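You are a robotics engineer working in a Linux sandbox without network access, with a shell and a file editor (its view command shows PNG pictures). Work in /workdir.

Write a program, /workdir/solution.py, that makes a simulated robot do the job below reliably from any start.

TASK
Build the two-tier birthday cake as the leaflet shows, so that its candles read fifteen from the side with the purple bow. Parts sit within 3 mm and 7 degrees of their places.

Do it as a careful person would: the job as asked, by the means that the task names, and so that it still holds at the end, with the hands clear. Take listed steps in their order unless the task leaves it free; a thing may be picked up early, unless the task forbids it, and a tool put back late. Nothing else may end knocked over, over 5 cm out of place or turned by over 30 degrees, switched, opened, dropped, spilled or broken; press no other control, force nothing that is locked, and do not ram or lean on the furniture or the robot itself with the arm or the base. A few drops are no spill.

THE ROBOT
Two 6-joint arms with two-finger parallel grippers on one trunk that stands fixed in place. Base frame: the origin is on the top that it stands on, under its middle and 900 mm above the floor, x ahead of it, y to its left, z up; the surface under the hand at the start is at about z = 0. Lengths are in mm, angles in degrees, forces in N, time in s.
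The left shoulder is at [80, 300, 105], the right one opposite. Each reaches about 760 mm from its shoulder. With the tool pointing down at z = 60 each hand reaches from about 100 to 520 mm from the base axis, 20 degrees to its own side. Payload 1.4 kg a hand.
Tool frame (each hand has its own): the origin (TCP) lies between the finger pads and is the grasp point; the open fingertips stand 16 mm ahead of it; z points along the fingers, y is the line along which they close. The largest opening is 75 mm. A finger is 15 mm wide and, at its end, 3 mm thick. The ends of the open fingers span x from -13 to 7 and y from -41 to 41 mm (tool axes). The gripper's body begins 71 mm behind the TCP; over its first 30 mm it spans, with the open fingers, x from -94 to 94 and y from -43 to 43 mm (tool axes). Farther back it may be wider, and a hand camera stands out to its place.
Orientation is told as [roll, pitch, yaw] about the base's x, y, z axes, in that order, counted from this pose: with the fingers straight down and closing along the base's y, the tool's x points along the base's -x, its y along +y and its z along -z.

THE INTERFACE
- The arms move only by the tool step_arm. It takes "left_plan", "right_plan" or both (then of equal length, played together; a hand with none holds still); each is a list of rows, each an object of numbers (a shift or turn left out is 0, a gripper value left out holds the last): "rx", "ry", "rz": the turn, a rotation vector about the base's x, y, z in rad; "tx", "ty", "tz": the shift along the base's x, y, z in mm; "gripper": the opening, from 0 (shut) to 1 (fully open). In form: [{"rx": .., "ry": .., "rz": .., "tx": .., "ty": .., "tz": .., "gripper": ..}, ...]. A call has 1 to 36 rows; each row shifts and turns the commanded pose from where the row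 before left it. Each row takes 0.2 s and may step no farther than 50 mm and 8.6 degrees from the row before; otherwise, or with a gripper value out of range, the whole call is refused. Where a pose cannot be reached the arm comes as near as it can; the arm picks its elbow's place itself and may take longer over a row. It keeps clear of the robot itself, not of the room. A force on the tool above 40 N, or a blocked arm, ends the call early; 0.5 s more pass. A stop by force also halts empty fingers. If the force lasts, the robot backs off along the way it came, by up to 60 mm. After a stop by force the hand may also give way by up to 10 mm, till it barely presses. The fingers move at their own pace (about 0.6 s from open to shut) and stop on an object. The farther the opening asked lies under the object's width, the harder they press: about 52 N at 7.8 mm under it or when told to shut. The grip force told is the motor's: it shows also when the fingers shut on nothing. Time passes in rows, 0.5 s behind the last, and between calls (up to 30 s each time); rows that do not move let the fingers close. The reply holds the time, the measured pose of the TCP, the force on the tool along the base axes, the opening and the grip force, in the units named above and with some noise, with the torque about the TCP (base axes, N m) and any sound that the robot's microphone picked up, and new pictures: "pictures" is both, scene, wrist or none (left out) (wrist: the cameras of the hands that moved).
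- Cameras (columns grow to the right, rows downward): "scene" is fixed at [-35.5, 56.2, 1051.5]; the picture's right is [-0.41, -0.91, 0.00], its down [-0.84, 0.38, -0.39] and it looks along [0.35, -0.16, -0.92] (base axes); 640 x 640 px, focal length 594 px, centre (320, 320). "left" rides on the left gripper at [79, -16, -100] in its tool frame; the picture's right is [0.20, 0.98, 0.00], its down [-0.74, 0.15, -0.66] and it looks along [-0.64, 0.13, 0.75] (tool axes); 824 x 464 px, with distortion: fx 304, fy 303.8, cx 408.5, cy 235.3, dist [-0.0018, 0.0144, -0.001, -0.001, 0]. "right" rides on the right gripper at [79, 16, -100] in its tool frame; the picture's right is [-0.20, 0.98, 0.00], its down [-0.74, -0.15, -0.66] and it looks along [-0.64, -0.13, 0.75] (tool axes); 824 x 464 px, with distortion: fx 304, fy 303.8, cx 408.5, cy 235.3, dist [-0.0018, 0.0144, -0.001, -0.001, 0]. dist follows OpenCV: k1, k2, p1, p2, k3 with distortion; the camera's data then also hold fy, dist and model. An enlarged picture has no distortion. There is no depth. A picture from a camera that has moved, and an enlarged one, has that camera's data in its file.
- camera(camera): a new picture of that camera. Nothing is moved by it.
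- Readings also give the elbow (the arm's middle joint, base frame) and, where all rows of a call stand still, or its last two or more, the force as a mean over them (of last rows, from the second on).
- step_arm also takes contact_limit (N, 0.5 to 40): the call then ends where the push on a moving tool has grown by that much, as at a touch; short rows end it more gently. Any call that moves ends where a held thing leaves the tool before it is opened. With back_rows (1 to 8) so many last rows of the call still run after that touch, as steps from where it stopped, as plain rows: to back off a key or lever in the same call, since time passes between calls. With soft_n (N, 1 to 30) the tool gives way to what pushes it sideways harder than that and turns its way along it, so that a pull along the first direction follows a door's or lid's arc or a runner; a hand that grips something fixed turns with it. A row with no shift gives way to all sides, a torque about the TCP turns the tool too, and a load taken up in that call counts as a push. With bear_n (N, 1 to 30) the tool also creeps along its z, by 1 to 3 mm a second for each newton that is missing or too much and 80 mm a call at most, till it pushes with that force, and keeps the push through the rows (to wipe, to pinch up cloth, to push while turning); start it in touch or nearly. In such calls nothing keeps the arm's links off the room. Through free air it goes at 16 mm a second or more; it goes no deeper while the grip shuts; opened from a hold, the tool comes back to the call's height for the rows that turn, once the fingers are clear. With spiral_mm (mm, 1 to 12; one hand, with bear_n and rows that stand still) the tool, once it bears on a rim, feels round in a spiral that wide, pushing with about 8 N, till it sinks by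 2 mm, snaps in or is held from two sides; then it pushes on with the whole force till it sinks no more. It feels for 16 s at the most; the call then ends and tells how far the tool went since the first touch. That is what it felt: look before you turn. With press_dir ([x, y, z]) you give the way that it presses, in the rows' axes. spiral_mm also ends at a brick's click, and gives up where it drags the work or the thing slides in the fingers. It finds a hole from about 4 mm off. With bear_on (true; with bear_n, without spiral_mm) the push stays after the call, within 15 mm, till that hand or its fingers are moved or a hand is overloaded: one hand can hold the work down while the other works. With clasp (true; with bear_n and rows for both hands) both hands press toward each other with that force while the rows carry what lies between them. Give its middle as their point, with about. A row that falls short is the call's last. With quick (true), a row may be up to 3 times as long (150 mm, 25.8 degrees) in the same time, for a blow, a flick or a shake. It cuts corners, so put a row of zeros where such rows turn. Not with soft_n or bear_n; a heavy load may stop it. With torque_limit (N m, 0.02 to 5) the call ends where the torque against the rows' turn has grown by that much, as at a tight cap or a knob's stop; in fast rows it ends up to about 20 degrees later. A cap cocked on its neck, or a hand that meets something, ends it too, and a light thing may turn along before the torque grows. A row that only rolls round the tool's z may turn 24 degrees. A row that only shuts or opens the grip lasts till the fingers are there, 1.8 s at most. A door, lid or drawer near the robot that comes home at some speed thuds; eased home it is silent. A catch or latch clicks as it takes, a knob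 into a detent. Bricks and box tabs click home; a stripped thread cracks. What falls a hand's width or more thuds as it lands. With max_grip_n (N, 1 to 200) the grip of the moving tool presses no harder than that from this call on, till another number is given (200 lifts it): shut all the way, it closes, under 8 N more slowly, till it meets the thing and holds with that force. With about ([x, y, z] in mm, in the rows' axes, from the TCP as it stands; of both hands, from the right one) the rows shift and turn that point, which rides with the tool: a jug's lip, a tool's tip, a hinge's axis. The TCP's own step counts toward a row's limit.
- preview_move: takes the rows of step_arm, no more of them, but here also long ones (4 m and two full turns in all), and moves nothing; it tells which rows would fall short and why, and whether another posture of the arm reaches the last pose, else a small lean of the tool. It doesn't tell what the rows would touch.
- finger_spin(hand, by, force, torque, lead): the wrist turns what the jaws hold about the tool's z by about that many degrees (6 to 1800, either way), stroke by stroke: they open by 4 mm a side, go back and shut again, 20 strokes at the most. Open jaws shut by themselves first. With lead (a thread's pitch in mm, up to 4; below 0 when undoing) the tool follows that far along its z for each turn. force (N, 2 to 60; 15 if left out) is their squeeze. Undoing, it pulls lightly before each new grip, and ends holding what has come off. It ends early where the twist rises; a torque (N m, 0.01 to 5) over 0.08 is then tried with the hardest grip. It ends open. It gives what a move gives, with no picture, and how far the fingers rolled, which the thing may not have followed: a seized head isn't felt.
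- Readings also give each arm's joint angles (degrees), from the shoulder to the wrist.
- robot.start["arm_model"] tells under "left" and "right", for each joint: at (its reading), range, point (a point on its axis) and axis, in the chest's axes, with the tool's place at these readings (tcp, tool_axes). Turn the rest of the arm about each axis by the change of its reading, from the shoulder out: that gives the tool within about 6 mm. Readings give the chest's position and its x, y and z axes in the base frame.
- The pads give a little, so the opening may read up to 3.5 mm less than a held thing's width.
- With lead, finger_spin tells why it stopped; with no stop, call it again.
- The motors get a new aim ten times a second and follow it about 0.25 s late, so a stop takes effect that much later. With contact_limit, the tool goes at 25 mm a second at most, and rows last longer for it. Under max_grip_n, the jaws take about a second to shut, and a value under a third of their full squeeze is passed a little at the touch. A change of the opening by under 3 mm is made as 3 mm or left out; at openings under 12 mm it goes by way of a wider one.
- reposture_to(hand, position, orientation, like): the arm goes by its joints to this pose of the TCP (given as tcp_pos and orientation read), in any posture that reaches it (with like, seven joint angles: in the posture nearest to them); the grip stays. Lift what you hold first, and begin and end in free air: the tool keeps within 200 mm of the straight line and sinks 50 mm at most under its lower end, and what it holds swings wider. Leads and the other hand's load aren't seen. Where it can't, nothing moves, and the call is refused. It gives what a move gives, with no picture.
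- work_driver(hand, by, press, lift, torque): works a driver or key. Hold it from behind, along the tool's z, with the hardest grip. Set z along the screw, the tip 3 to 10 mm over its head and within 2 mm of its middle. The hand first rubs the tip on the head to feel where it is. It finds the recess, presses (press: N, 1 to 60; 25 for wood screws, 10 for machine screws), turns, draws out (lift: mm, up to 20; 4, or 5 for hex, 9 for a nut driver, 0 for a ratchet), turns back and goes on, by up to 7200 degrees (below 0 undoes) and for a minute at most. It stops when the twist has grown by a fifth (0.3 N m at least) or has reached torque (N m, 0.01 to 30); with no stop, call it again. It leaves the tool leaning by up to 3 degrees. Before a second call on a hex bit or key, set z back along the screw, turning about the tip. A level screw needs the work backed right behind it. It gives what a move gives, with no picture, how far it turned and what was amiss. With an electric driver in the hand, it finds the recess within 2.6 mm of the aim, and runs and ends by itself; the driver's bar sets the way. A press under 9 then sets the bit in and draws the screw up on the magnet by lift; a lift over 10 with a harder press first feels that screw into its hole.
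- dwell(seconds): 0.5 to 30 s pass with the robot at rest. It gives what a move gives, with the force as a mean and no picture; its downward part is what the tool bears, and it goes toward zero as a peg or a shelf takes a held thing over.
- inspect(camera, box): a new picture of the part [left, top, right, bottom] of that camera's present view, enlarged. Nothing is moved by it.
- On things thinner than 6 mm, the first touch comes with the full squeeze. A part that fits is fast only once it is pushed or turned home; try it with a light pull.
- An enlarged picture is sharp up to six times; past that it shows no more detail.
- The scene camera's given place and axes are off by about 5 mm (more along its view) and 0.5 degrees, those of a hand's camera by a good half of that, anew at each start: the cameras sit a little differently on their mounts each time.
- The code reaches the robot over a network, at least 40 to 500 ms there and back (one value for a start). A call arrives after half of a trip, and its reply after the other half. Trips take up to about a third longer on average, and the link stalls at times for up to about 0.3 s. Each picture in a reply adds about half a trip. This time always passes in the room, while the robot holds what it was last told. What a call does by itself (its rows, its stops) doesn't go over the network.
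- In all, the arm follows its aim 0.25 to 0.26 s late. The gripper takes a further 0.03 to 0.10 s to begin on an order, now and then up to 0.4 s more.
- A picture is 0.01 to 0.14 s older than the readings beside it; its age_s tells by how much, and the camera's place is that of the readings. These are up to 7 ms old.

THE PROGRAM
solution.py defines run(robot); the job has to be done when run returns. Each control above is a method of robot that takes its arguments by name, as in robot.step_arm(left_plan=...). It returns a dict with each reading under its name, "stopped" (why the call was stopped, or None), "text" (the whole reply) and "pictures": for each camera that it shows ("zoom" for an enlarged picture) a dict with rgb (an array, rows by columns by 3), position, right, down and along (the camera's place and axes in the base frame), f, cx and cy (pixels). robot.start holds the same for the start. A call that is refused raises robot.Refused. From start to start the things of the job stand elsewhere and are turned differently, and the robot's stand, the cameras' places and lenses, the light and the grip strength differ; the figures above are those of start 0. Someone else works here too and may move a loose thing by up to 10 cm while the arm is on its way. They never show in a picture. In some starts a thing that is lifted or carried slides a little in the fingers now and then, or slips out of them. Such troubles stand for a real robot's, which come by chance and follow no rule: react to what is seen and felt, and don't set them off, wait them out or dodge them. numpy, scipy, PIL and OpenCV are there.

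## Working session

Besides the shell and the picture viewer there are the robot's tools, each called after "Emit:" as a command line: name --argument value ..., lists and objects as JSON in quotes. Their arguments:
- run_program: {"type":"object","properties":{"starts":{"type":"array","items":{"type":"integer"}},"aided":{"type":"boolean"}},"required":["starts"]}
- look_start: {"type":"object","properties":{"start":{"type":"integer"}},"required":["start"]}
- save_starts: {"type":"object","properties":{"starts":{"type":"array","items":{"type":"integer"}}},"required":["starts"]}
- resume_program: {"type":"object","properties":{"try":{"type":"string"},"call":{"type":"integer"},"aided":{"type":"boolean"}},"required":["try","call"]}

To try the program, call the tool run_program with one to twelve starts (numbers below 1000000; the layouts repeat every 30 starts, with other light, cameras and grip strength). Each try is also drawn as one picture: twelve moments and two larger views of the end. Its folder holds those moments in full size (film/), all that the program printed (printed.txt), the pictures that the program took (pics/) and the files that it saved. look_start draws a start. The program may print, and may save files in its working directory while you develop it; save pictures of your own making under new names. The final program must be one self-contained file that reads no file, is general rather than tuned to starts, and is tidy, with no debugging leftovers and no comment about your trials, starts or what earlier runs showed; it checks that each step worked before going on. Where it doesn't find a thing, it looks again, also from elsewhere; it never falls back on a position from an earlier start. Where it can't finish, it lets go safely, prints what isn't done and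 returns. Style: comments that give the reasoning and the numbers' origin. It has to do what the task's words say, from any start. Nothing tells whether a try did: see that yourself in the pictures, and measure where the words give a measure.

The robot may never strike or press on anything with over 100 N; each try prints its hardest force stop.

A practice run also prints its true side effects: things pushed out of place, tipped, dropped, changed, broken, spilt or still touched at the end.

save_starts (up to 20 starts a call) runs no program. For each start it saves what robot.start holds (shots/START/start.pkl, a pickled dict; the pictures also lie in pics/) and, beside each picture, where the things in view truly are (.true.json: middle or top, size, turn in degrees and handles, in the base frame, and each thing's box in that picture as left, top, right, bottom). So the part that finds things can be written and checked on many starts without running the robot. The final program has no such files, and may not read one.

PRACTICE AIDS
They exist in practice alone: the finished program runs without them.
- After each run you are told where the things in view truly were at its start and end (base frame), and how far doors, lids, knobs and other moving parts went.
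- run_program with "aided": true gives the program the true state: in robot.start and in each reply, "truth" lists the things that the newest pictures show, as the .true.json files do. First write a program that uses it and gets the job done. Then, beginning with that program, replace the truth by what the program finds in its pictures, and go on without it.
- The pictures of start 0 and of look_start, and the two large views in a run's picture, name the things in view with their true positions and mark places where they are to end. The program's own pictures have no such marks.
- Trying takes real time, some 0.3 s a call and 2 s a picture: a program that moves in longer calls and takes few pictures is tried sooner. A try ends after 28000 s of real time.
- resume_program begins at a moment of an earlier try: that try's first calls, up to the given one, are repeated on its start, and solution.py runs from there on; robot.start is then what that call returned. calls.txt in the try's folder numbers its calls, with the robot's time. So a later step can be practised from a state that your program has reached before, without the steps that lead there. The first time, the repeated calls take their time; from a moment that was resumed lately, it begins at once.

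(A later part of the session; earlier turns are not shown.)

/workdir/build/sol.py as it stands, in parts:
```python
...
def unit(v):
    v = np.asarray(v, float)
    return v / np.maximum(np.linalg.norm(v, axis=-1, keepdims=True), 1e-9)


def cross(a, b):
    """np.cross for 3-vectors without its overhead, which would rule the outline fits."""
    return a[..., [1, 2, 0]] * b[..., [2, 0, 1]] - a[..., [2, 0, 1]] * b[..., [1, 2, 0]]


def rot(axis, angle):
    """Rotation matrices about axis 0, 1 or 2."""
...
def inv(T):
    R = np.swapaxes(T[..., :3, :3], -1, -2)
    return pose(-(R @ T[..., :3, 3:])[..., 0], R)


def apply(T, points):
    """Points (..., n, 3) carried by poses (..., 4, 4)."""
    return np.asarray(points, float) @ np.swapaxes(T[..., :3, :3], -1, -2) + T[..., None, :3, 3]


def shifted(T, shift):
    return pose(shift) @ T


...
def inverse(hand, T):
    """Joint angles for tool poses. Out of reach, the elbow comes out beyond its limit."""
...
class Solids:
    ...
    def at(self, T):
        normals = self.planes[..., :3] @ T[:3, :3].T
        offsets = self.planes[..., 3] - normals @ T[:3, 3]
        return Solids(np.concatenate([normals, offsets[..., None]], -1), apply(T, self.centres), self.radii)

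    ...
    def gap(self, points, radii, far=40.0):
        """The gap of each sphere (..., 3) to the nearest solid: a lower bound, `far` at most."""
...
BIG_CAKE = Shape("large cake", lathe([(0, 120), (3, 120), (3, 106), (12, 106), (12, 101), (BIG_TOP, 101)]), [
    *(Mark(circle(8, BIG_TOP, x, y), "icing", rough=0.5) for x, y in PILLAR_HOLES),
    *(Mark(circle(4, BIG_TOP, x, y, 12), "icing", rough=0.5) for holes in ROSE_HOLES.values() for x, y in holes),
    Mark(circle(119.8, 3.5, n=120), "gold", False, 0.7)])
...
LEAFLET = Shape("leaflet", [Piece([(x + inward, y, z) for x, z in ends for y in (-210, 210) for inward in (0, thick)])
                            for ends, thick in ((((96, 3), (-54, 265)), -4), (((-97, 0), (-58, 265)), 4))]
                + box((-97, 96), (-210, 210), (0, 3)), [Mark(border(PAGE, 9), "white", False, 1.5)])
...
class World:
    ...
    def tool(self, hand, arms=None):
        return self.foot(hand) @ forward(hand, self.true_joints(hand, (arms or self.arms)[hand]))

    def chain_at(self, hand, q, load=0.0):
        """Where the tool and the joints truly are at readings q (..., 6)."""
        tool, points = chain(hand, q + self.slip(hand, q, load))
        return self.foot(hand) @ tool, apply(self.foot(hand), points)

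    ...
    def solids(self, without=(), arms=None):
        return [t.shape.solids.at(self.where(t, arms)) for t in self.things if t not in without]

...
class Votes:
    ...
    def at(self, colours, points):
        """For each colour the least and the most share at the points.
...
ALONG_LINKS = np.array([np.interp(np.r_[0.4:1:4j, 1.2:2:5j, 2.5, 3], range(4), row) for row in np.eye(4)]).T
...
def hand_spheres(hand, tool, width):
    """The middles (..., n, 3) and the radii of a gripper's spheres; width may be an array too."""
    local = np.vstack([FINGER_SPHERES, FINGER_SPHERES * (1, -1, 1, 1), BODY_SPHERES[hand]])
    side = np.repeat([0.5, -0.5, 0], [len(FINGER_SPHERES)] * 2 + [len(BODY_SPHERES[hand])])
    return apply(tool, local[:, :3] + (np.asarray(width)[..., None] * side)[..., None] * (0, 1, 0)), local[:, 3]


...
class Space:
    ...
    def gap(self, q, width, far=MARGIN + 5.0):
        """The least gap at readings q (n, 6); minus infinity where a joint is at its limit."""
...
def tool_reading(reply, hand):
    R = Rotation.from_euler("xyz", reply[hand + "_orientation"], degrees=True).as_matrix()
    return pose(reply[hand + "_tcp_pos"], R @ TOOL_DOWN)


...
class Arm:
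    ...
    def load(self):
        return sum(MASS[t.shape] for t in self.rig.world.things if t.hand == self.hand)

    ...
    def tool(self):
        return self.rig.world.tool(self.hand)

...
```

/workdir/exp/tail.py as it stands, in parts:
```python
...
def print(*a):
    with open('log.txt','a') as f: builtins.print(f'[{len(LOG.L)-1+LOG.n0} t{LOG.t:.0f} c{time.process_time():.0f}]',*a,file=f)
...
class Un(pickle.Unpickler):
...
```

```bash
cd /workdir; cat > tmp/blk.py <<'EOF'
import sys,pickle,numpy as np
np.set_printoptions(precision=1,suppress=True,linewidth=200)
L=pickle.load(open('runs/054_start299/log.pkl','rb'))
for i in range(547,558):
    n,k,r=L[i];print(i,n,[(a,len(b)) if 'plan' in a else (a,b) for a,b in k.items()],r.get('time'),'R',r.get('right_tcp_pos'),r.get('right_joint angles'),r.get('right_force'),'L',r.get('left_tcp_pos'),r.get('left_joint angles'),r['stopped'])
print(L[555][2]['text'][:600])
for i in range(540,760):
    r=L[i][2]
    if r['pictures']:
        o=[(t['name'][:9],t['centre'],t['yaw']) for t in r.get('truth',[]) if t['name'] in('large pink cake','leaflet')]
        if i<600 or i>740:print(i,o)
EOF
python3 tmp/blk.py; cat src/e_plan.py
```

```text
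547 step_arm [('left_plan', 1), ('pictures', 'wrist')] 985.9 R [222.8, -125.9, 261.5] [16.1, -14.1, 0.0, 96.3, 82.3, 51.4, 32.2] [-0.9, 1.0, 0.1] L [261.1, -36.6, 217.9] [36.8, -5.0, 0.0, 141.6, -57.7, 29.8, 12.5] None
548 step_arm [('left_plan', 2)] 987.2 R [222.8, -125.9, 261.5] [16.1, -14.1, 0.0, 96.3, 82.3, 51.4, 32.2] [-0.7, 0.4, -0.5] L [261.4, -36.2, 218.1] [36.7, -5.1, 0.0, 141.6, -57.7, 29.7, 12.6] None
549 step_arm [('left_plan', 2)] 988.6 R [222.9, -125.9, 261.4] [16.1, -14.1, 0.0, 96.3, 82.3, 51.4, 32.3] [-0.8, 0.2, -0.6] L [261.1, -36.4, 218.2] [36.8, -5.1, 0.0, 141.5, -57.7, 29.7, 12.5] None
550 preview_move [('left_plan', 4)] None R None None None L None None None
551 step_arm [('left_plan', 5)] 990.5 R [222.9, -125.9, 261.4] [16.1, -14.1, 0.0, 96.3, 82.3, 51.4, 32.3] [-1.0, -0.6, 0.1] L [267.8, -1.3, 216.7] [29.9, -7.5, 0.0, 145.0, -61.4, 23.3, 15.8] None
552 step_arm [('right_plan', 1), ('pictures', 'wrist')] 991.4 R [222.9, -125.9, 261.4] [16.1, -14.1, 0.0, 96.3, 82.3, 51.4, 32.3] [-0.4, 0.9, 0.7] L [267.3, -1.2, 216.9] [29.9, -7.5, 0.0, 145.0, -61.6, 23.1, 15.9] None
553 step_arm [('left_plan', 1), ('pictures', 'wrist')] 992.5 R [222.9, -125.9, 261.4] [16.1, -14.1, 0.0, 96.3, 82.3, 51.4, 32.3] [-0.8, -0.4, 1.0] L [267.3, -1.1, 216.8] [29.9, -7.5, 0.0, 145.0, -61.6, 23.1, 15.9] None
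554 preview_move [('right_plan', 28)] None R None None None L None None None
555 step_arm [('right_plan', 29)] 1006.2 R [190.5, -261.5, 98.4] [46.6, -16.0, 0.0, 129.7, 77.9, 104.0, -41.1] [0.5, -0.1, -1.0] L [267.3, -0.5, 216.6] [29.8, -7.6, 0.0, 145.2, -61.7, 23.1, 16.0] stopped in row 29 (right hand): the arm was blocked; the commanded pose is now the measured one
556 preview_move [('right_plan', 6)] None R None None None L None None None
557 step_arm [('right_plan', 7)] 1008.9 R [191.3, -254.5, 94.0] [48.1, -15.6, 0.0, 130.0, 76.3, 103.7, -40.7] [-1.8, -1.2, 2.4] L [267.2, -0.6, 216.5] [29.9, -7.6, 0.0, 145.2, -61.7, 23.2, 16.0] None
time: 1006.2
left_tcp_pos: [267.3, -0.5, 216.6]
left_orientation: [-151.7, -83.8, 54.2]
left_force: [1.4, -0.1, -0.6]
left_torque: [0.02, 0.01, 0.02]
left_gripper_width: 20.5
left_finger_force: 0.0
left_joint angles: [29.8, -7.6, 0.0, 145.2, -61.7, 23.1, 16.0]
left_elbow: [47.0, 307.2, 367.0]
right_tcp_pos: [190.5, -261.5, 98.4]
right_orientation: [-2.9, 17.8, 88.7]
right_force: [0.5, -0.1, -1.0]
right_torque: [0.1, -0.03, -0.01]
right_gripper_width: 26.0
right_finger_force: 0.0
right_joint angles: [46.6, -16.0, 0.0, 129.7, 77.9, 104.0, -41.1]
right_elbow: [23.9, -338.2, 359.1]
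right joints al
546 [('large pin', [229.0, -55.0, 40.0], 80.0), ('leaflet', [554.0, -140.0, 133.0], -88.0)]
547 [('large pin', [229.0, -55.0, 40.0], 80.0), ('leaflet', [554.0, -140.0, 133.0], -88.0)]
552 [('large pin', [229.0, -55.0, 40.0], 80.0), ('leaflet', [554.0, -140.0, 133.0], -88.0)]
553 [('large pin', [229.0, -55.0, 40.0], 80.0), ('leaflet', [554.0, -140.0, 133.0], -88.0)]
558 [('large pin', [229.0, -52.0, 38.0], 81.0), ('leaflet', [554.0, -140.0, 133.0], -88.0)]
564 [('large pin', [230.0, -47.0, 39.0], 81.0), ('leaflet', [554.0, -140.0, 133.0], -88.0)]
573 [('large pin', [230.0, -47.0, 40.0], 81.0), ('leaflet', [554.0, -140.0, 133.0], -88.0)]
578 [('large pin', [230.0, -47.0, 40.0], 81.0), ('leaflet', [554.0, -140.0, 133.0], -88.0)]
579 [('large pin', [230.0, -47.0, 40.0], 81.0), ('leaflet', [554.0, -140.0, 133.0], -88.0)]
585 [('large pin', [230.0, -47.0, 40.0], 81.0), ('leaflet', [554.0, -140.0, 133.0], -88.0)]
595 [('large pin', [230.0, -47.0, 40.0], 81.0), ('leaflet', [554.0, -140.0, 133.0], -88.0)]
746 [('large pin', [230.0, -47.0, 40.0], 81.0), ('leaflet', [568.0, -133.0, 133.0], -86.0)]
747 [('large pin', [230.0, -47.0, 40.0], 81.0), ('leaflet', [568.0, -133.0, 133.0], -86.0)]
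750 [('large pin', [230.0, -47.0, 40.0], 81.0), ('leaflet', [568.0, -133.0, 133.0], -86.0)]
751 [('large pin', [230.0, -47.0, 40.0], 81.0), ('leaflet', [568.0, -133.0, 133.0], -86.0)]
754 [('large pin', [230.0, -47.0, 40.0], 81.0), ('leaflet', [568.0, -133.0, 133.0], -86.0)]
755 [('large pin', [230.0, -47.0, 40.0], 81.0), ('leaflet', [568.0, -133.0, 133.0], -86.0)]
758 [('large pin', [230.0, -47.0, 40.0], 81.0), ('leaflet', [568.0, -133.0, 133.0], -86.0)]
759 [('large pin', [230.0, -47.0, 40.0], 81.0), ('leaflet', [568.0, -133.0, 133.0], -86.0)]
# ---------------------------------------------------------------- clearance and routes

def finger_spheres():
    sections, rows = np.array(FINGER_SECTIONS[::-1], float), [(-80, 12, -53, 13)]
    for z in (14.7, 9, 2, -7, -17, -29, -48):
        x0, x1, thick = (np.interp(z, sections[:, 0], sections[:, k]) for k in (1, 2, 3))
        count = int(np.ceil((x1 - x0 - thick) / max(thick, 7))) + 1
        rows += [(x, thick / 2, z, thick / 2) for x in np.linspace(x0 + thick / 2, x1 - thick / 2, count)]
    return np.array(rows)


# Spheres are rows (x, y, z, radius). Those away from the fingertips are drawn some mm too large.
FINGER_SPHERES = finger_spheres()
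BODY_SPHERES = {hand: np.array([(x, y, -70, 20) for x in (-80, -56, -32, -9) for y in (-31, 0, 31)]
                               + [(-44, 0, z, 36) for z in (-105, -140, -175)] + [(87, -18 * s, -111, 27)]
                               + [(x, -7 * s, -113, 18) for x in (5, 30, 55)], float) for hand, s in SIDE.items()}
ALONG_LINKS = np.array([np.interp(np.r_[0.4:1:4j, 1.2:2:5j, 2.5, 3], range(4), row) for row in np.eye(4)]).T
LINK_RADIUS = 48

# The robot's mast and the arms' feet, and the back of the table, which is crowded with the kitchen's things.
ROOM = Solids.of([Piece(np.vstack([circle(65, 0, 15), circle(65, 630, -87, -13)]))]
                 + [p for x, y, _ in BASE.values() for p in box((x - 38, x + 38), (y - 102, y + 102), (0, 58))]
                 + box((735, 1200), (-900, 900), (0, 450)) + box((530, 735), (-900, -200), (0, 170)))
MARGIN = 20          # in free moves: the arm trails its path by up to a degree, 9 mm at the hand
GRAZE = -1.5         # the least gap of all: the spheres stand out of the true fingers by about that
TRAVEL_COST = np.array([1.0, 1.0, 0.8, 0.6, 0.5, 0.4])
USEFUL_MIN = JOINT_MIN + np.array([0, 0, 10, 0, 0, 0]) * DEG      # an elbow that is nearly straight cannot be steered
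HOME = np.array([0, -10, 75, 75, 0, 0]) * DEG
PARKS = {hand: np.array([(35 * s, -30, 80, 75, 0, 0), (75 * s, 0, 65, 80, 0, 0)]) * DEG for hand, s in SIDE.items()}


def hand_spheres(hand, tool, width):
    """The middles (..., n, 3) and the radii of a gripper's spheres; width may be an array too."""
    local = np.vstack([FINGER_SPHERES, FINGER_SPHERES * (1, -1, 1, 1), BODY_SPHERES[hand]])
    side = np.repeat([0.5, -0.5, 0], [len(FINGER_SPHERES)] * 2 + [len(BODY_SPHERES[hand])])
    return apply(tool, local[:, :3] + (np.asarray(width)[..., None] * side)[..., None] * (0, 1, 0)), local[:, 3]


def joint_room(q):
    """How far the nearest joint is from its limit."""
    return np.minimum(q - USEFUL_MIN, JOINT_MAX - q).min(-1)


class Space:
    """What one arm, with what it holds, has to keep clear of."""

    def __init__(self, world, hand, without=(), others=None):
        """others: the solids of the other arm, if it is not to be taken as it stands."""
        self.world, self.hand = world, hand
        held = [t for t in world.things if t.hand == hand]
        self.load = sum(MASS[t.shape] for t in held)
        self.held = np.vstack([np.zeros((0, 3))] + [apply(t.T, t.shape.skin) for t in held if t not in without])
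        if others is None:
            others = [world.arm_solids(OTHER[hand], world.arms[OTHER[hand]])]
        self.solids = Solids.join([ROOM] + world.solids(list(without) + held) + others)

    def joints(self, tool):
        return self.world.readings_for(self.hand, tool, self.load)

    def gap(self, q, width, far=MARGIN + 5.0):
        """The least gap at readings q (n, 6); minus infinity where a joint is at its limit."""
        gaps, inside = np.full(len(q), -np.inf), joint_room(q) > 2 * DEG
        if not inside.any():
            return gaps
        tool, points = self.world.chain_at(self.hand, q[inside], self.load)
        middles, radii = hand_spheres(self.hand, tool, np.broadcast_to(width, len(q))[inside])
        middles, radii = np.hstack([middles, apply(tool, self.held)]), np.r_[radii, np.ones(len(self.held))]
        # The hand against the arm's own foot, its shoulder, which is 11 mm thicker, and its upper arm.
        own = np.hstack([points[:, :1] * (1, 1, 0.3), points[:, :1], (ALONG_LINKS @ points)[:, :3]])
        near = np.linalg.norm(middles[:, ::2, None] - own[:, None], axis=-1) - radii[::2, None] - LINK_RADIUS - (0, 11, 0, 0, 0)
        middles, radii = np.hstack([middles, ALONG_LINKS @ points]), np.r_[radii, np.full(len(ALONG_LINKS), LINK_RADIUS)]
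        gaps[inside] = np.minimum(np.minimum(self.solids.gap(middles, radii, far), middles[..., 2] - radii).min(1),
                                  near.min((1, 2)))
        # A posture at which a move has failed counts as an obstacle some 8 degrees wide.
        for failed in self.world.shunned[self.hand]:
            gaps = np.minimum(gaps, 100 * (np.linalg.norm((q - failed) * TRAVEL_COST, axis=1) - 8 * DEG))
        return gaps


def route(space, width, start, goal, joints=lambda q: q, weights=TRAVEL_COST, lift=None):
    """Clear straight legs between two states; None if there are none.

    The states are joint readings, unless `joints` makes readings of them. A tree of paths grows
    from each end, at random and toward the state `lift`, till a leg joins the two.
    """
    rng, ends = space.world.rng, np.array([start, goal])
    lift = np.r_[(start[0] + goal[0]) / 2, HOME[1:]] if lift is None else lift
    tight = np.minimum(space.gap(joints(ends), width), MARGIN)
    if tight[1] < GRAZE:
        return None
    tight[0] = max(tight[0], -30)

    def length(a, b):
        return np.linalg.norm((a - b) * weights, axis=-1)

    def reached(a, b, count):
        """For legs from states a to states b: which of `count` states along each are reached."""
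        states = np.linspace(a, b, count + 1)[1:].reshape(-1, len(start))
        # Near its ends a route may be as tight as they are.
        need = np.minimum(margin, (tight - 2 + 50 * length(states[:, None], ends)).min(1))
        return np.minimum.accumulate((space.gap(joints(states), width) > need).reshape(count, -1))

    def first_clear(a, b):
        return next((k for k in np.flatnonzero(reached(a, b, 6)[-1])
                     if reached(a[k], b[k], int(length(a[k], b[k]) / 0.04) + 1).all()), None)

    def grow(tree, tips, count=30):
        size = rng.uniform(0.15, 1, (count, 1))
        aims = start + (goal - start) * np.clip(rng.uniform(-0.5, 1.5, (count, 1)), 0, 1)
        aims += (lift - aims) * size * rng.uniform(0, 1, aims.shape) + 0.2 * size * rng.standard_normal(aims.shape) / weights
        stems = length(aims[:, None], tips).argmin(1)
        # Half of the shoots go any way from anywhere: that is what leads out of a narrow place.
        stems[::2] = rng.integers(len(tips), size=count // 2)
        aims[::2] = tips[stems[::2]] + rng.standard_normal(aims[::2].shape) / weights
        shoots = (aims - tips[stems]) * (0.4 / length(aims, tips[stems]))[:, None]
        shares = reached(tips[stems], tips[stems] + shoots, 10).mean(0)
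        tree += [tree[k] + [tips[k] + share * shoot] for k, shoot, share in zip(stems, shoots, shares) if share > 0.15]

    trees = [[start]], [[goal]]
    # Where the full margin leaves no way, half of it has to do.
    for margin in np.clip(np.linspace(1.3, 0.3, 24), 0.5, 1) * MARGIN:
        tips = [np.array([path[-1] for path in tree]) for tree in trees]
        apart = length(tips[0][:, None], tips[1])
        i, j = np.unravel_index(np.argsort(apart * rng.uniform(1, 2, apart.shape), axis=None)[:40], apart.shape)
        if (k := first_clear(tips[0][i], tips[1][j])) is not None:
            path, legs = np.array(trees[0][i[k]] + trees[1][j[k]][::-1]), []
            while len(path) > 1:
                skip = first_clear(path[:1].repeat(len(path) - 2, 0), path[:1:-1]) if len(path) > 2 else None
                step = 1 if skip is None else len(path) - 1 - skip
                legs.append(joints(np.linspace(path[0], path[step], 60)))
                path = path[step:]
            return legs
        for tree, ends_ in zip(trees, tips):
            grow(tree, ends_)
    return None


def level_route(space, width, start, goal):
    """A route between two tool poses that turns the held thing about the vertical alone."""
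    def joints(states):
        return space.joints(pose(states[:, :3], rot(2, states[:, 3]) @ start[:3, :3]))

    turn = goal[:3, :3] @ start[:3, :3].T
    turn = np.arctan2(turn[1, 0], turn[0, 0])
    for turn in (turn, turn - 2 * np.pi * np.sign(turn)):
        a, b = np.r_[start[:3, 3], 0], np.r_[goal[:3, 3], turn]
        legs = route(space, width, a, b, joints, np.array([1 / 350] * 3 + [0.4]), np.r_[(a + b)[:2] / 2, b[2] + 30, turn / 2])
        if legs and np.abs(np.diff(np.vstack(legs), axis=0)).max() < 30 * DEG:
            return legs
    return None


def viewpoint(space, points, seen_from=(), distance=(190, 300), rise=(20, 60), blockers=None, facing=None):
    """Readings from which the hand's camera sees most of the points, and from a new side.

    Gives a few, the best first. facing: the points' normals, if they lie on a surface.
    """
    world, hand, rng, count = space.world, space.hand, space.world.rng, 4000
    middle, high, around = points.mean(0), rng.uniform(*rise, count) * DEG, rng.uniform(0, 2 * np.pi, count)
    outward = np.c_[np.cos(high) * np.cos(around), np.cos(high) * np.sin(around), np.sin(high)]
    away = rng.uniform(*distance, count)
    # The fingers fill the picture's lower middle, so the points go into its upper half.
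    R = (frame(-outward, -UP) @ rot(2, rng.normal(0, 1.0, count)) @ rot(0, -rng.uniform(5, 22, count) * DEG)
         @ rot(1, rng.uniform(-25, 25, count) * DEG))
    cameras = pose(middle + outward * away[:, None], R)
    q = space.joints(cameras @ inv(world.mount(hand)))
    cost = away / distance[0] + 0.35 * np.linalg.norm((q - world.arms[hand].q) * TRAVEL_COST, axis=1)
    for eye in seen_from:
        cost += 2 * np.abs(outward @ unit(eye - middle)) ** 3
    usable = np.flatnonzero(joint_room(q) > 6 * DEG)
    usable = usable[np.argsort(cost[usable])[:400]]
    usable = usable[space.gap(q[usable], world.arms[hand].width) > MARGIN]
    usable = np.r_[usable[:30], rng.permutation(usable[30:])[:40]]
    own = gripper_solids(hand, world.arms[hand].width, False).at(inv(world.mount(hand)))
    for k in usable:
        eye, local = cameras[k, :3, 3], apply(inv(cameras[k]), points)
        shown = ((np.abs(local[:, :2]) < local[:, 2:] * (1.2, 0.68)).all(1) & ~own.hide(np.zeros(3), local, 2)
                 & ~(blockers or space.solids).hide(eye, points, 1))
        cost[k] += 8 * (1 - np.mean(shown * (1 if facing is None else (facing * unit(eye - points)).sum(1) > 0.25)))
    return q[usable[np.argsort(cost[usable])[:4]]]
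```

```bash
cd /workdir; cat > tmp/blk2.py <<'EOF'
import sys;sys.path.insert(0,'/workdir')
from rp import *
job=Un(open('runs/054_start299/ck553.pkl','rb')).load();w=job.world
L=pickle.load(open('runs/054_start299/log.pkl','rb'))
print(L[555][2]['text'][560:1000])
for i in (555,557,558,560,562,564,566,568,570):
    r=L[i][2]
    if 'right_tcp_pos' not in r: continue
    q=inverse('right',tool_reading(r,'right'));tool,pts=w.chain_at('right',q[None],0)
    m,rad=hand_spheres('right',tool,np.array([r['right_gripper_width']]));m=np.hstack([m,ALONG_LINKS@pts])[0];rad=np.r_[rad,[48]*len(ALONG_LINKS)]
    o=[]
    for t in w.things:
        g=t.shape.solids.at(t.T).gap(m,rad,60)
        if g.min()<45: o.append((t.shape.name,round(float(g.min())),apply(inv(tool[0]),m[g.argmin()][None])[0].round().tolist()))
    print(i,tool[0][:3,3].round(),tool[0][:3,0].round(2),r['right_force'],o)
EOF
python3 tmp/blk2.py; grep -n "def gripper_solids" -B12 -A22 build/sol.py; ls runs/054_start299/pics | awk -F_ '$1>=556&&$1<=566' | head; ls runs/054_start299/film
```

```text
w: [23.9, -338.2, 359.1]
right joints allow a turn about the tool's z of: [180.0, -70.0]
the right forearm leant on something, up to 14 N
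chest position: [0.1, -0.0, 105.1]
chest axes: [[1.0, 0.0, 0.0], [0.0, 1.0, 0.0], [0.0, 0.0, 1.0]]
stops so far: 1
stopped in row 29 (right hand): the arm was blocked; the commanded pose is now the measured one
555 [ 193. -271.   99.] [-0.03 -0.94  0.34] [0.5, -0.1, -1.0] [('large cake', 29, [-80.0, -25.0, -53.0]), ('candle 1', 8, [-1.0, 14.0, 15.0]), ('small cake', 28, [-80.0, -31.0, -70.0])]
557 [ 194. -265.   95.] [-0.01 -0.94  0.33] [-1.8, -1.2, 2.4] [('large cake', 26, [-80.0, -25.0, -53.0]), ('candle 1', 6, [4.0, 14.0, 15.0]), ('small cake', 21, [-80.0, -31.0, -70.0])]
558 [ 195. -265.   93.] [-0.01 -0.94  0.33] [0.4, -0.2, 3.5] [('large cake', 24, [-80.0, -25.0, -53.0]), ('candle 1', 4, [4.0, 14.0, 15.0]), ('crown', 45, [-39.0, -6.0, -202.0]), ('small cake', 22, [-80.0, -31.0, -70.0])]
560 [ 197. -266.   80.] [-0.03 -0.96  0.29] [0.5, 0.2, 4.4] [('large cake', 16, [-80.0, -25.0, -53.0]), ('tier board', 33, [-1.0, 14.0, 15.0]), ('candle 1', -2, [-1.0, 14.0, 15.0]), ('small cake', 25, [-80.0, -31.0, -70.0])]
562 [ 186. -279.   78.] [-0.03 -0.93  0.35] [-0.1, -2.6, 2.0] [('large cake', 18, [-80.0, -31.0, -70.0]), ('tier board', 33, [-1.0, -14.0, 15.0]), ('candle 1', 3, [4.0, -15.0, 9.0]), ('small cake', 29, [-44.0, 0.0, -166.0])]
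564 [ 183. -279.   74.] [-0.01 -0.93  0.36] [3.2, 0.2, 0.7] [('large cake', 14, [-80.0, -31.0, -70.0]), ('tier board', 29, [-1.0, -14.0, 15.0]), ('candle 1', 1, [-1.0, -14.0, 15.0]), ('small cake', 28, [-44.0, 0.0, -166.0])]
566 [ 186. -286.   60.] [ 0.   -0.93  0.37] [-1.1, 0.7, 1.9] [('large cake', 13, [-80.0, -31.0, -70.0]), ('tier board', 15, [-1.0, -14.0, 15.0]), ('candle 1', 4, [-16.0, -19.0, -17.0]), ('small cake', 26, [-44.0, 0.0, -166.0])]
568 [ 187. -283.   59.] [-0.   -0.93  0.36] [0.2, 0.8, 0.0] [('large cake', 12, [-80.0, -31.0, -70.0]), ('tier board', 14, [-1.0, 14.0, 15.0]), ('candle 1', 4, [-16.0, -19.0, -17.0]), ('small cake', 26, [-44.0, 0.0, -166.0])]
570 [ 188. -281.   58.] [-0.02 -0.94  0.35] [-1.2, -0.2, 0.7] [('large cake', 10, [-80.0, -31.0, -70.0]), ('tier board', 12, [-1.0, 7.0, 15.0]), ('candle 1', -2, [2.0, -12.0, -17.0]), ('small cake', 24, [-44.0, -0.0, -166.0])]
402-
403-
404-FINGER_SECTIONS = [(16, -1, 5, 2.5), (4, -12, 7, 5.5), (-28, -40, 8, 15), (-42, -62, 8, 30), (-64, -62, 8, 30)]
405-FINGER = [finger_part(*FINGER_SECTIONS[:3]), finger_part(*FINGER_SECTIONS[2:]),
406-          finger_part((-42, -62, -60, 30), (-48, -97, -60, 20), (-60, -97, -60, 20))]
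407-FINGERS = {s: Solids.of([Piece(p.corners * (1, s, 1)) for p in FINGER]) for s in (1, -1)}
408-PALM = Solids.of(box((-95, 6), (-47, 47), (-84, -54)) + lathe([(-195, 30), (-80, 30)], None, -44))
409-LENS = {hand: Solids.of(box((72, 102), (-18 * s - 14, -18 * s + 14), (-126, -96))
410-                        + box((-20, 80), (-20 * s, 6 * s), (-120, -106))) for hand, s in SIDE.items()}
411-LINK = {length: Solids.of(lathe([(-35, 38), (length + 35, 38)])) for length in (UPPER_ARM, FOREARM, WRIST_LINK)}
412-
413-
414:def gripper_solids(hand, width, with_camera=True):
415-    sets = [FINGERS[s].at(pose((0, s * width / 2, 0))) for s in (1, -1)] + [PALM]
416-    return Solids.join(sets + [LENS[hand]] * with_camera)
417-
418-
419-def arm_solids(hand, q, width, with_camera=True):
420-    tool, points = chain(hand, q)
421-    across = rot(2, q[0])[:, 1]
422-    sets = [gripper_solids(hand, width, with_camera).at(tool)]
423-    sets += [link.at(pose(a, frame(b - a, across))) for link, a, b in zip(LINK.values(), points, points[1:])]
424-    outward = cross(points[2] - points[3], across)
425-    sets.append(LINK[WRIST_LINK].at(pose(points[3] - unit(outward) * 10, frame(-outward, across))))
426-    return Solids.join(sets)
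427-
428-
429-# ---------------------------------------------------------------- pictures
430-
431-# For each colour the ranges of log(red / green), log(blue / green) and log(green) that it keeps
432-# in light and shade, each with the width of its soft ends.
433-ANY = (-9, 9, 1)
434-COLOURS = {
435-    "white": ((-0.09, 0.1, 0.05), (-0.12, 0.08, 0.05), (4.8, 9, 0.35)),
436-    "icing": ((-0.1, 0.5, 0.1), ANY, (4.6, 9, 0.3)),
556_right.json
556_right.png
557_left.json
557_left.png
560_right.json
560_right.png
561_left.json
561_left.png
565_right.json
565_right.png
00_0s.png
01_42s.png
02_75s.png
03_116s.png
04_192s.png
05_303s.png
06_477s.png
07_653s.png
08_852s.png
09_1006s.png
10_1177s.png
11_1357s.png
```

```bash
cd /workdir; python3 - <<'EOF'
import cv2,numpy as np
a=cv2.imread('runs/054_start299/film/09_1006s.png');print(a.shape)
b=cv2.imread('runs/054_start299/pics/556_right.png');c=cv2.imread('runs/054_start299/pics/557_left.png')
h=a.shape[0];r=np.vstack([b,c]);r=cv2.resize(r,(int(r.shape[1]*h/r.shape[0]),h))
cv2.imwrite('tmp/a.png',np.hstack([a,r]))
EOF
grep -c "leant on" runs/054*/log.txt | head -0; python3 - <<'EOF'
import glob,pickle,re
for d in sorted(glob.glob('/workdir/runs/05[34]_*')):
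    L=pickle.load(open(d+'/log.pkl','rb'))
    o=[(i,m) for i,e in enumerate(L) for m in re.findall(r'the (\w+ \w+) leant on something, up to (\d+) N',e[2]['text'])]
    print(d[-12:],[(i,a[0][:1]+a[0].split()[1][:4],a[1]) for i,a in o])
EOF
```

```text
(400, 640, 3)
053_start240 []
053_start243 []
053_start247 []
053_start248 []
053_start250 []
053_start253 []
053_start257 []
053_start260 []
053_start262 []
053_start264 []
053_start267 []
053_start269 []
054_start270 []
054_start273 []
054_start275 []
054_start276 []
054_start277 []
054_start283 []
054_start285 []
054_start287 []
054_start290 []
054_start292 []
054_start297 []
054_start299 [(555, 'rfore', '14'), (557, 'rfore', '13'), (558, 'rfore', '9'), (560, 'rfore', '13'), (561, 'rfore', '13'), (562, 'rfore', '13'), (563, 'rfore', '6'), (566, 'rfore', '6'), (604, 'rfore', '6')]
```

View /workdir/tmp/a.png

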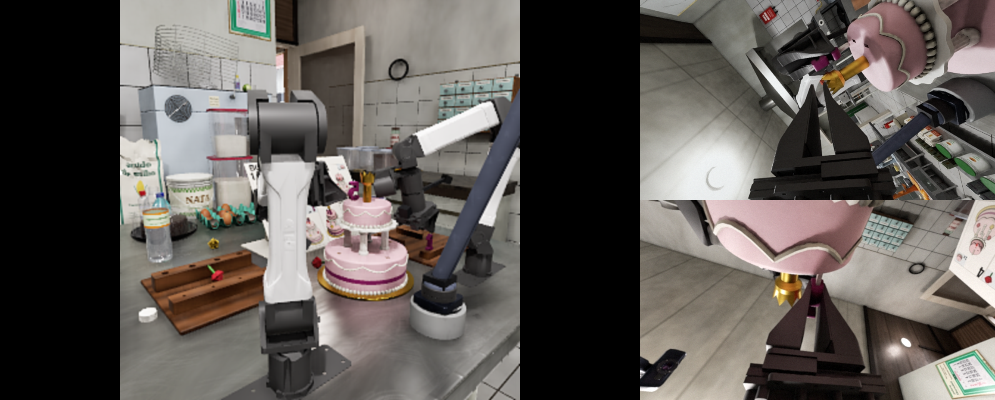

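```bash
cd /workdir; grep -n "def chain" -B22 -A28 src/a_geo.py; python3 - <<'EOF'
import cv2,numpy as np
a=cv2.imread('runs/054_start299/film/09_1006s.png')[100:320,280:520]
b=cv2.imread('start0/pics/000_scene.png')
a=cv2.resize(a,None,fx=640/220,fy=640/220,interpolation=cv2.INTER_CUBIC)
cv2.imwrite('tmp/a.png',np.hstack([a[:640],b[:640]]))
EOF
```

```text
95-    z = 1 - (2 * np.arange(n) + 1) / n
96-    a = np.arange(n) * np.pi * (3 - np.sqrt(5))
97-    return np.c_[np.sqrt(1 - z * z) * np.cos(a), np.sqrt(1 - z * z) * np.sin(a), z]
98-
99-
100-# ---------------------------------------------------------------- kinematics
101-# The chain of robot.start["arm_model"] in closed form. The joints are, for both arms alike:
102-# swing, shoulder, elbow, wrist pitch, wrist yaw, roll. The third reading is always 0.
103-
104-BASE = {hand: np.array([60.0, 300.0 * SIDE[hand], 0.0]) for hand in HANDS}
105-SHOULDER_OUT, SHOULDER_UP, UPPER_ARM, WRIST_LINK = 20.0, 105.0, 264.0, 74.0
106-FOREARM, FOREARM_BEND = np.hypot(245.0, 60.0), np.arctan2(60.0, 245.0)
107-WRIST_TO_TCP = np.array([44.1, 0.0, 166.0])
108-TOOL_DOWN = np.diag([-1.0, 1.0, -1.0])
109-JOINT_MIN = np.array([-145, -88, 16, -88, -88, -118]) * DEG
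110-JOINT_MAX = np.array([145, 118, 175, 88, 88, 118]) * DEG
111-
112-# The hand cameras' nominal poses in the tool frame, from the data sheet.
113-CAMERA = {hand: pose((78.6, -16.35 * s, -100), frame((-0.643, 0.1333 * s, 0.754), (-0.738, 0.153 * s, -0.657)))
114-          for hand, s in SIDE.items()}
115-
116-
117:def chain(hand, q):
118-    """The tool's pose and the places of shoulder, elbow, wrist pitch joint and wrist."""
119-    q = np.asarray(q, float)
120-    bend = q[..., 1] + q[..., 2] - FOREARM_BEND
121-    pitch = np.pi - q[..., 1] - q[..., 2] - q[..., 3]
122-    zero = np.zeros_like(pitch)
123-    out = np.stack([zero + SHOULDER_OUT, UPPER_ARM * np.sin(q[..., 1]), FOREARM * np.sin(bend),
124-                    WRIST_LINK * np.sin(pitch)], -1).cumsum(-1)
125-    high = np.stack([zero + SHOULDER_UP, UPPER_ARM * np.cos(q[..., 1]), FOREARM * np.cos(bend),
126-                     -WRIST_LINK * np.cos(pitch)], -1).cumsum(-1)
127-    points = BASE[hand] + np.stack([out * np.cos(q[..., :1]), out * np.sin(q[..., :1]), high], -1)
128-    R = rot(2, q[..., 0]) @ rot(1, -pitch) @ rot(0, q[..., 4]) @ rot(2, q[..., 5]) @ TOOL_DOWN
129-    return pose(points[..., 3, :] + R @ WRIST_TO_TCP, R), points
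130-
131-
132-def forward(hand, q):
133-    return chain(hand, q)[0]
134-
135-
136-def inverse(hand, T):
137-    """Joint angles for tool poses. Out of reach, the elbow comes out beyond its limit."""
138-    R = T[..., :3, :3]
139-    wrist = T[..., :3, 3] - R @ WRIST_TO_TCP - BASE[hand]
140-    swing = np.arctan2(wrist[..., 1], wrist[..., 0])
141-    M = rot(2, -swing) @ R @ TOOL_DOWN
142-    yaw = np.arcsin(np.clip(-M[..., 1, 2], -1, 1))
143-    roll = np.arctan2(M[..., 1, 0], M[..., 1, 1])
144-    pitch = np.arctan2(-M[..., 0, 2], M[..., 2, 2])
145-    out = np.hypot(wrist[..., 0], wrist[..., 1]) - SHOULDER_OUT - WRIST_LINK * np.sin(pitch)
```

View /workdir/tmp/a.png

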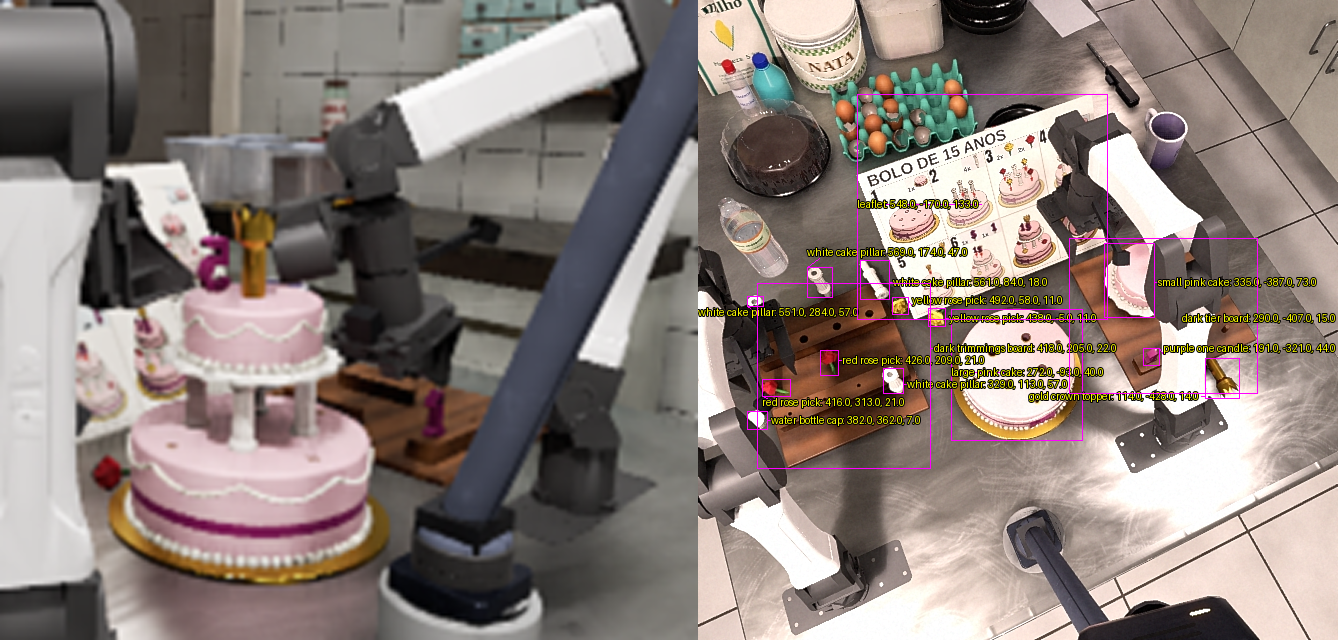

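```bash
cd /workdir; cat > tmp/blk3.py <<'EOF'
import sys;sys.path.insert(0,'/workdir')
from rp import *
job=Un(open('runs/054_start299/ck553.pkl','rb')).load();w=job.world
L=pickle.load(open('runs/054_start299/log.pkl','rb'))
print([ (t.shape.name,t.T[:3,3].round()) for t in w.things if t.shape in (BIG_CAKE,LEAFLET)])
for i,dy in ((555,2),(557,3),(558,3),(560,6),(562,8),(563,8),(564,8),(566,8),(568,8),(570,8),(602,0),(604,0),(606,0)):
    r=L[i][2]
    if 'right_tcp_pos' not in r: continue
    q=inverse('right',tool_reading(r,'right'));tool,pts=w.chain_at('right',q[None],0);p=pts[0]
    ax=unit(cross(rot(2,q[0])[:,1],p[2]-p[3]));o=[]
    for t in w.things:
        S=t.shape.solids.at(shifted(t.T,np.array([0,dy,0])*(t.shape is not LEAFLET)))
        g=S.gap(p[3]+np.outer([20,40,60,80,100],ax),0,90)
        if g.min()<50: o.append((t.shape.name,g.round()))
    print(i,p[3].round(),ax.round(2),o,'leant' in r['text'])
EOF
python3 tmp/blk3.py; grep -n "def chain_at" -A16 src/c_vision.py; grep -n "ALONG_LINKS\|chain_at\|chain(" src/*.py; cat tmp/syn.py
```

```text
[('large cake', array([231., -54.,   0.])), ('leaflet', array([ 554., -140.,    0.]))]
555 [ 192. -173.  240.] [ 0.67  0.7  -0.25] [('candle 5', array([90., 90., 82., 65., 50.], dtype=float32)), ('crown', array([90., 79., 65., 55., 49.], dtype=float32)), ('small cake', array([62., 46., 32., 27., 19.], dtype=float32))] True
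557 [ 190. -168.  237.] [ 0.65  0.72 -0.23] [('candle 5', array([90., 90., 78., 61., 44.], dtype=float32)), ('crown', array([90., 75., 60., 51., 43.], dtype=float32)), ('small cake', array([58., 41., 29., 21., 17.], dtype=float32))] True
558 [ 191. -168.  234.] [ 0.65  0.72 -0.23] [('candle 5', array([90., 90., 78., 61., 44.], dtype=float32)), ('crown', array([90., 75., 61., 52., 43.], dtype=float32)), ('small cake', array([57., 40., 27., 20., 14.], dtype=float32))] True
560 [ 187. -176.  226.] [ 0.67  0.72 -0.17] [('small cake', array([64., 48., 32., 18., 14.], dtype=float32))] True
562 [ 190. -179.  218.] [ 0.67  0.69 -0.27] [('pillar', array([90., 90., 77., 61., 50.], dtype=float32)), ('small cake', array([67., 51., 36., 24., 15.], dtype=float32))] True
563 [ 188. -177.  213.] [ 0.66  0.7  -0.29] [('pillar', array([90., 90., 72., 56., 44.], dtype=float32)), ('small cake', array([65., 49., 34., 21., 10.], dtype=float32))] True
564 [ 187. -178.  213.] [ 0.66  0.7  -0.29] [('pillar', array([90., 90., 72., 56., 43.], dtype=float32)), ('small cake', array([65., 49., 34., 20., 10.], dtype=float32))] False
566 [ 186. -183.  198.] [ 0.67  0.69 -0.28] [('pillar', array([90., 86., 67., 49., 33.], dtype=float32)), ('small cake', array([63., 46., 34., 26., 15.], dtype=float32))] True
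568 [ 186. -182.  199.] [ 0.67  0.7  -0.26] [('pillar', array([90., 86., 68., 50., 35.], dtype=float32)), ('small cake', array([63., 46., 36., 25., 14.], dtype=float32))] False
570 [ 187. -181.  197.] [ 0.67  0.7  -0.26] [('pillar', array([90., 84., 66., 48., 33.], dtype=float32)), ('small cake', array([62., 45., 35., 24., 14.], dtype=float32))] False
602 [ 443. -211.  150.] [ 0.97  0.24 -0.08] [('leaflet', array([71., 53., 35., 18.,  0.], dtype=float32))] False
604 [ 443. -193.  142.] [ 0.96  0.28 -0.06] [('leaflet', array([66., 49., 31., 14., -0.], dtype=float32))] True
309:    def chain_at(self, hand, q, load=0.0):
310-        """Where the tool and the joints truly are at readings q (..., 6)."""
311-        tool, points = chain(hand, q + self.slip(hand, q, load))
312-        return self.foot(hand) @ tool, apply(self.foot(hand), points)
313-
314-    def readings_for(self, hand, T, load=0.0, travel=0, rest=0):
315-        """What the joints read when the tool truly stands at poses T (..., 4, 4)."""
316-        q = inverse(hand, inv(self.foot(hand)) @ T)
317-        return q - self.slip(hand, q - self.errors[hand][OFFSET], load, travel, rest)
318-
319-    def mount(self, hand):
320-        return CAMERA[hand] @ from_twist(self.errors[hand][MOUNT])
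321-
322-    def camera(self, view):
323-        return self.tool(view.hand, view.arms) @ self.mount(view.hand)
324-
325-    def arm_effect(self, hand, state, T):
src/a_geo.py:117:def chain(hand, q):
src/a_geo.py:133:    return chain(hand, q)[0]
src/a_geo.py:156:    tool, points = chain(hand, q)
src/a_geo.py:169:    tool, points = chain("left", q)
src/b_shapes.py:238:    tool, points = chain(hand, q)
src/c_vision.py:309:    def chain_at(self, hand, q, load=0.0):
src/c_vision.py:311:        tool, points = chain(hand, q + self.slip(hand, q, load))
src/e_plan.py:17:ALONG_LINKS = np.array([np.interp(np.r_[0.4:1:4j, 1.2:2:5j, 2.5, 3], range(4), row) for row in np.eye(4)]).T
src/e_plan.py:65:        tool, points = self.world.chain_at(self.hand, q[inside], self.load)
src/e_plan.py:69:        own = np.hstack([points[:, :1] * (1, 1, 0.3), points[:, :1], (ALONG_LINKS @ points)[:, :3]])
src/e_plan.py:71:        middles, radii = np.hstack([middles, ALONG_LINKS @ points]), np.r_[radii, np.full(len(ALONG_LINKS), LINK_RADIUS)]
src/f_move.py:284:            legs = (level_route(space, wide, *self.world.chain_at(hand, np.array([start, q]), space.load)[0]) if level
import sys;sys.path.insert(0,'/workdir')
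from rp import *
LOG=None
TR=pickle.load(open('/workdir/tmp/truth30.pkl','rb'))
def synth(s,seed=0,stage=6):
    T=TR[s];rng=np.random.default_rng(seed*100+s)
    w=World({h:ArmState(PARKS[h][0],np.zeros(6),10) for h in HANDS})
    if seed:
        for h in HANDS: w.errors[h][OFFSET]=ARM_MEAN[OFFSET]+rng.standard_normal(6)*np.array([.4,.4,.4,2.2,1.8,2.8])*DEG
    g=lambda n:[t for t in T if n in t['name']][0]
    big=w.add(BIG_CAKE,truthT(g('large')),(1,1))
    for n,sh in (('trimmings b',BOARDS['left']),('tier b',BOARDS['right']),('leaflet',LEAFLET)): w.add(sh,truthT(g(n)),(1,1))
    for x,y in PILLAR_HOLES: w.add(PILLAR,big.T@pose((x,y,48)),(1,1))
    for n,hs in ROSE_HOLES.items():
        for x,y in hs: w.add(ROSES[n],big.T@pose((x,y,56)),(1,1))
    sm=w.add(SMALL_CAKE,big.T@pose((0,0,134)) if stage>4 else truthT(g('small'),22),(1,1))
    if stage>5: w.add(CROWN,sm.T@pose((0,0,62)),(1,1))
    for n,k in (('one c','candle 1'),('five c','candle 5')): w.add(CANDLES[k],truthT(g(n),12),(1,1))
    return w
def desc(p): return f"{p.hand[0]}:w{p.width:.0f},z{(p.grip@pose((0,0,0)))[2,3]:.0f},l{np.arccos(np.clip(-p.grip[2,2],-1,1))/DEG:.0f}"
def chain_(w,thing,seat):
    p=plan_pick(w,[thing],seat)
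    if p.cost>=20: p=min([p,plan_pick(w,[thing],seat,True)],key=lambda p:p.cost)
    if p.cost==np.inf: return np.inf,'NO GRIP'
    c=p.cost;out=[desc(p)];at=thing.T
    for _ in range(5):
        if thing.hand: w.arms[thing.hand]=ArmState(PARKS[thing.hand][0],np.zeros(6),10)
        w.arms[p.hand]=ArmState(w.readings_for(p.hand,shifted(at,40*UP)@p.grip),np.zeros(6),p.width-.7);thing.hand=p.hand;thing.T=inv(p.grip)
        p=plan_held(w,thing,seat)
        if p.cost==np.inf: out.append('STUCK');c=np.inf;break
        if p.at is None: out.append('put %.1f'%p.cost);break
        at=p.at;out.append(desc(p)+'(%.0f)'%p.cost)
    else: c=np.inf
    w.arms[thing.hand]=ArmState(PARKS[thing.hand][0],np.zeros(6),10);thing.hand=None;thing.T=seat
    return c,' '.join(out)
if __name__=='__main__':
  seeds=[int(a) for a in sys.argv[1].split(',')];ls=[int(a) for a in sys.argv[2].split(',')] if len(sys.argv)>2 else range(30)
  for s in ls:
    for seed in seeds:
        w=synth(s,seed);sm=w.named(SMALL_CAKE)[0];t=time.time()
        seats={n:sm.T@pose((x,y,SMALL_TOP-CANDLE_PEG)) for n,(x,y) in SLOTS.items()}
        def cost(n): return min(place_costs(w,h,CANDLES[n],Grips.of(CANDLES[n]),seats[n],[CANDLES[m].solids.at(seats[m]) for m in seats if m!=n]).min() for h in HANDS)
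        o=''
        for n in sorted(seats,key=cost,reverse=True):
            c,d=chain_(w,w.named(CANDLES[n])[0],seats[n]);o+=f' | {n[-1]} {c:.1f} {d}'
        print(s,seed,round(np.arctan2(sm.T[1,0],sm.T[0,0])/DEG),o,flush=True)
```

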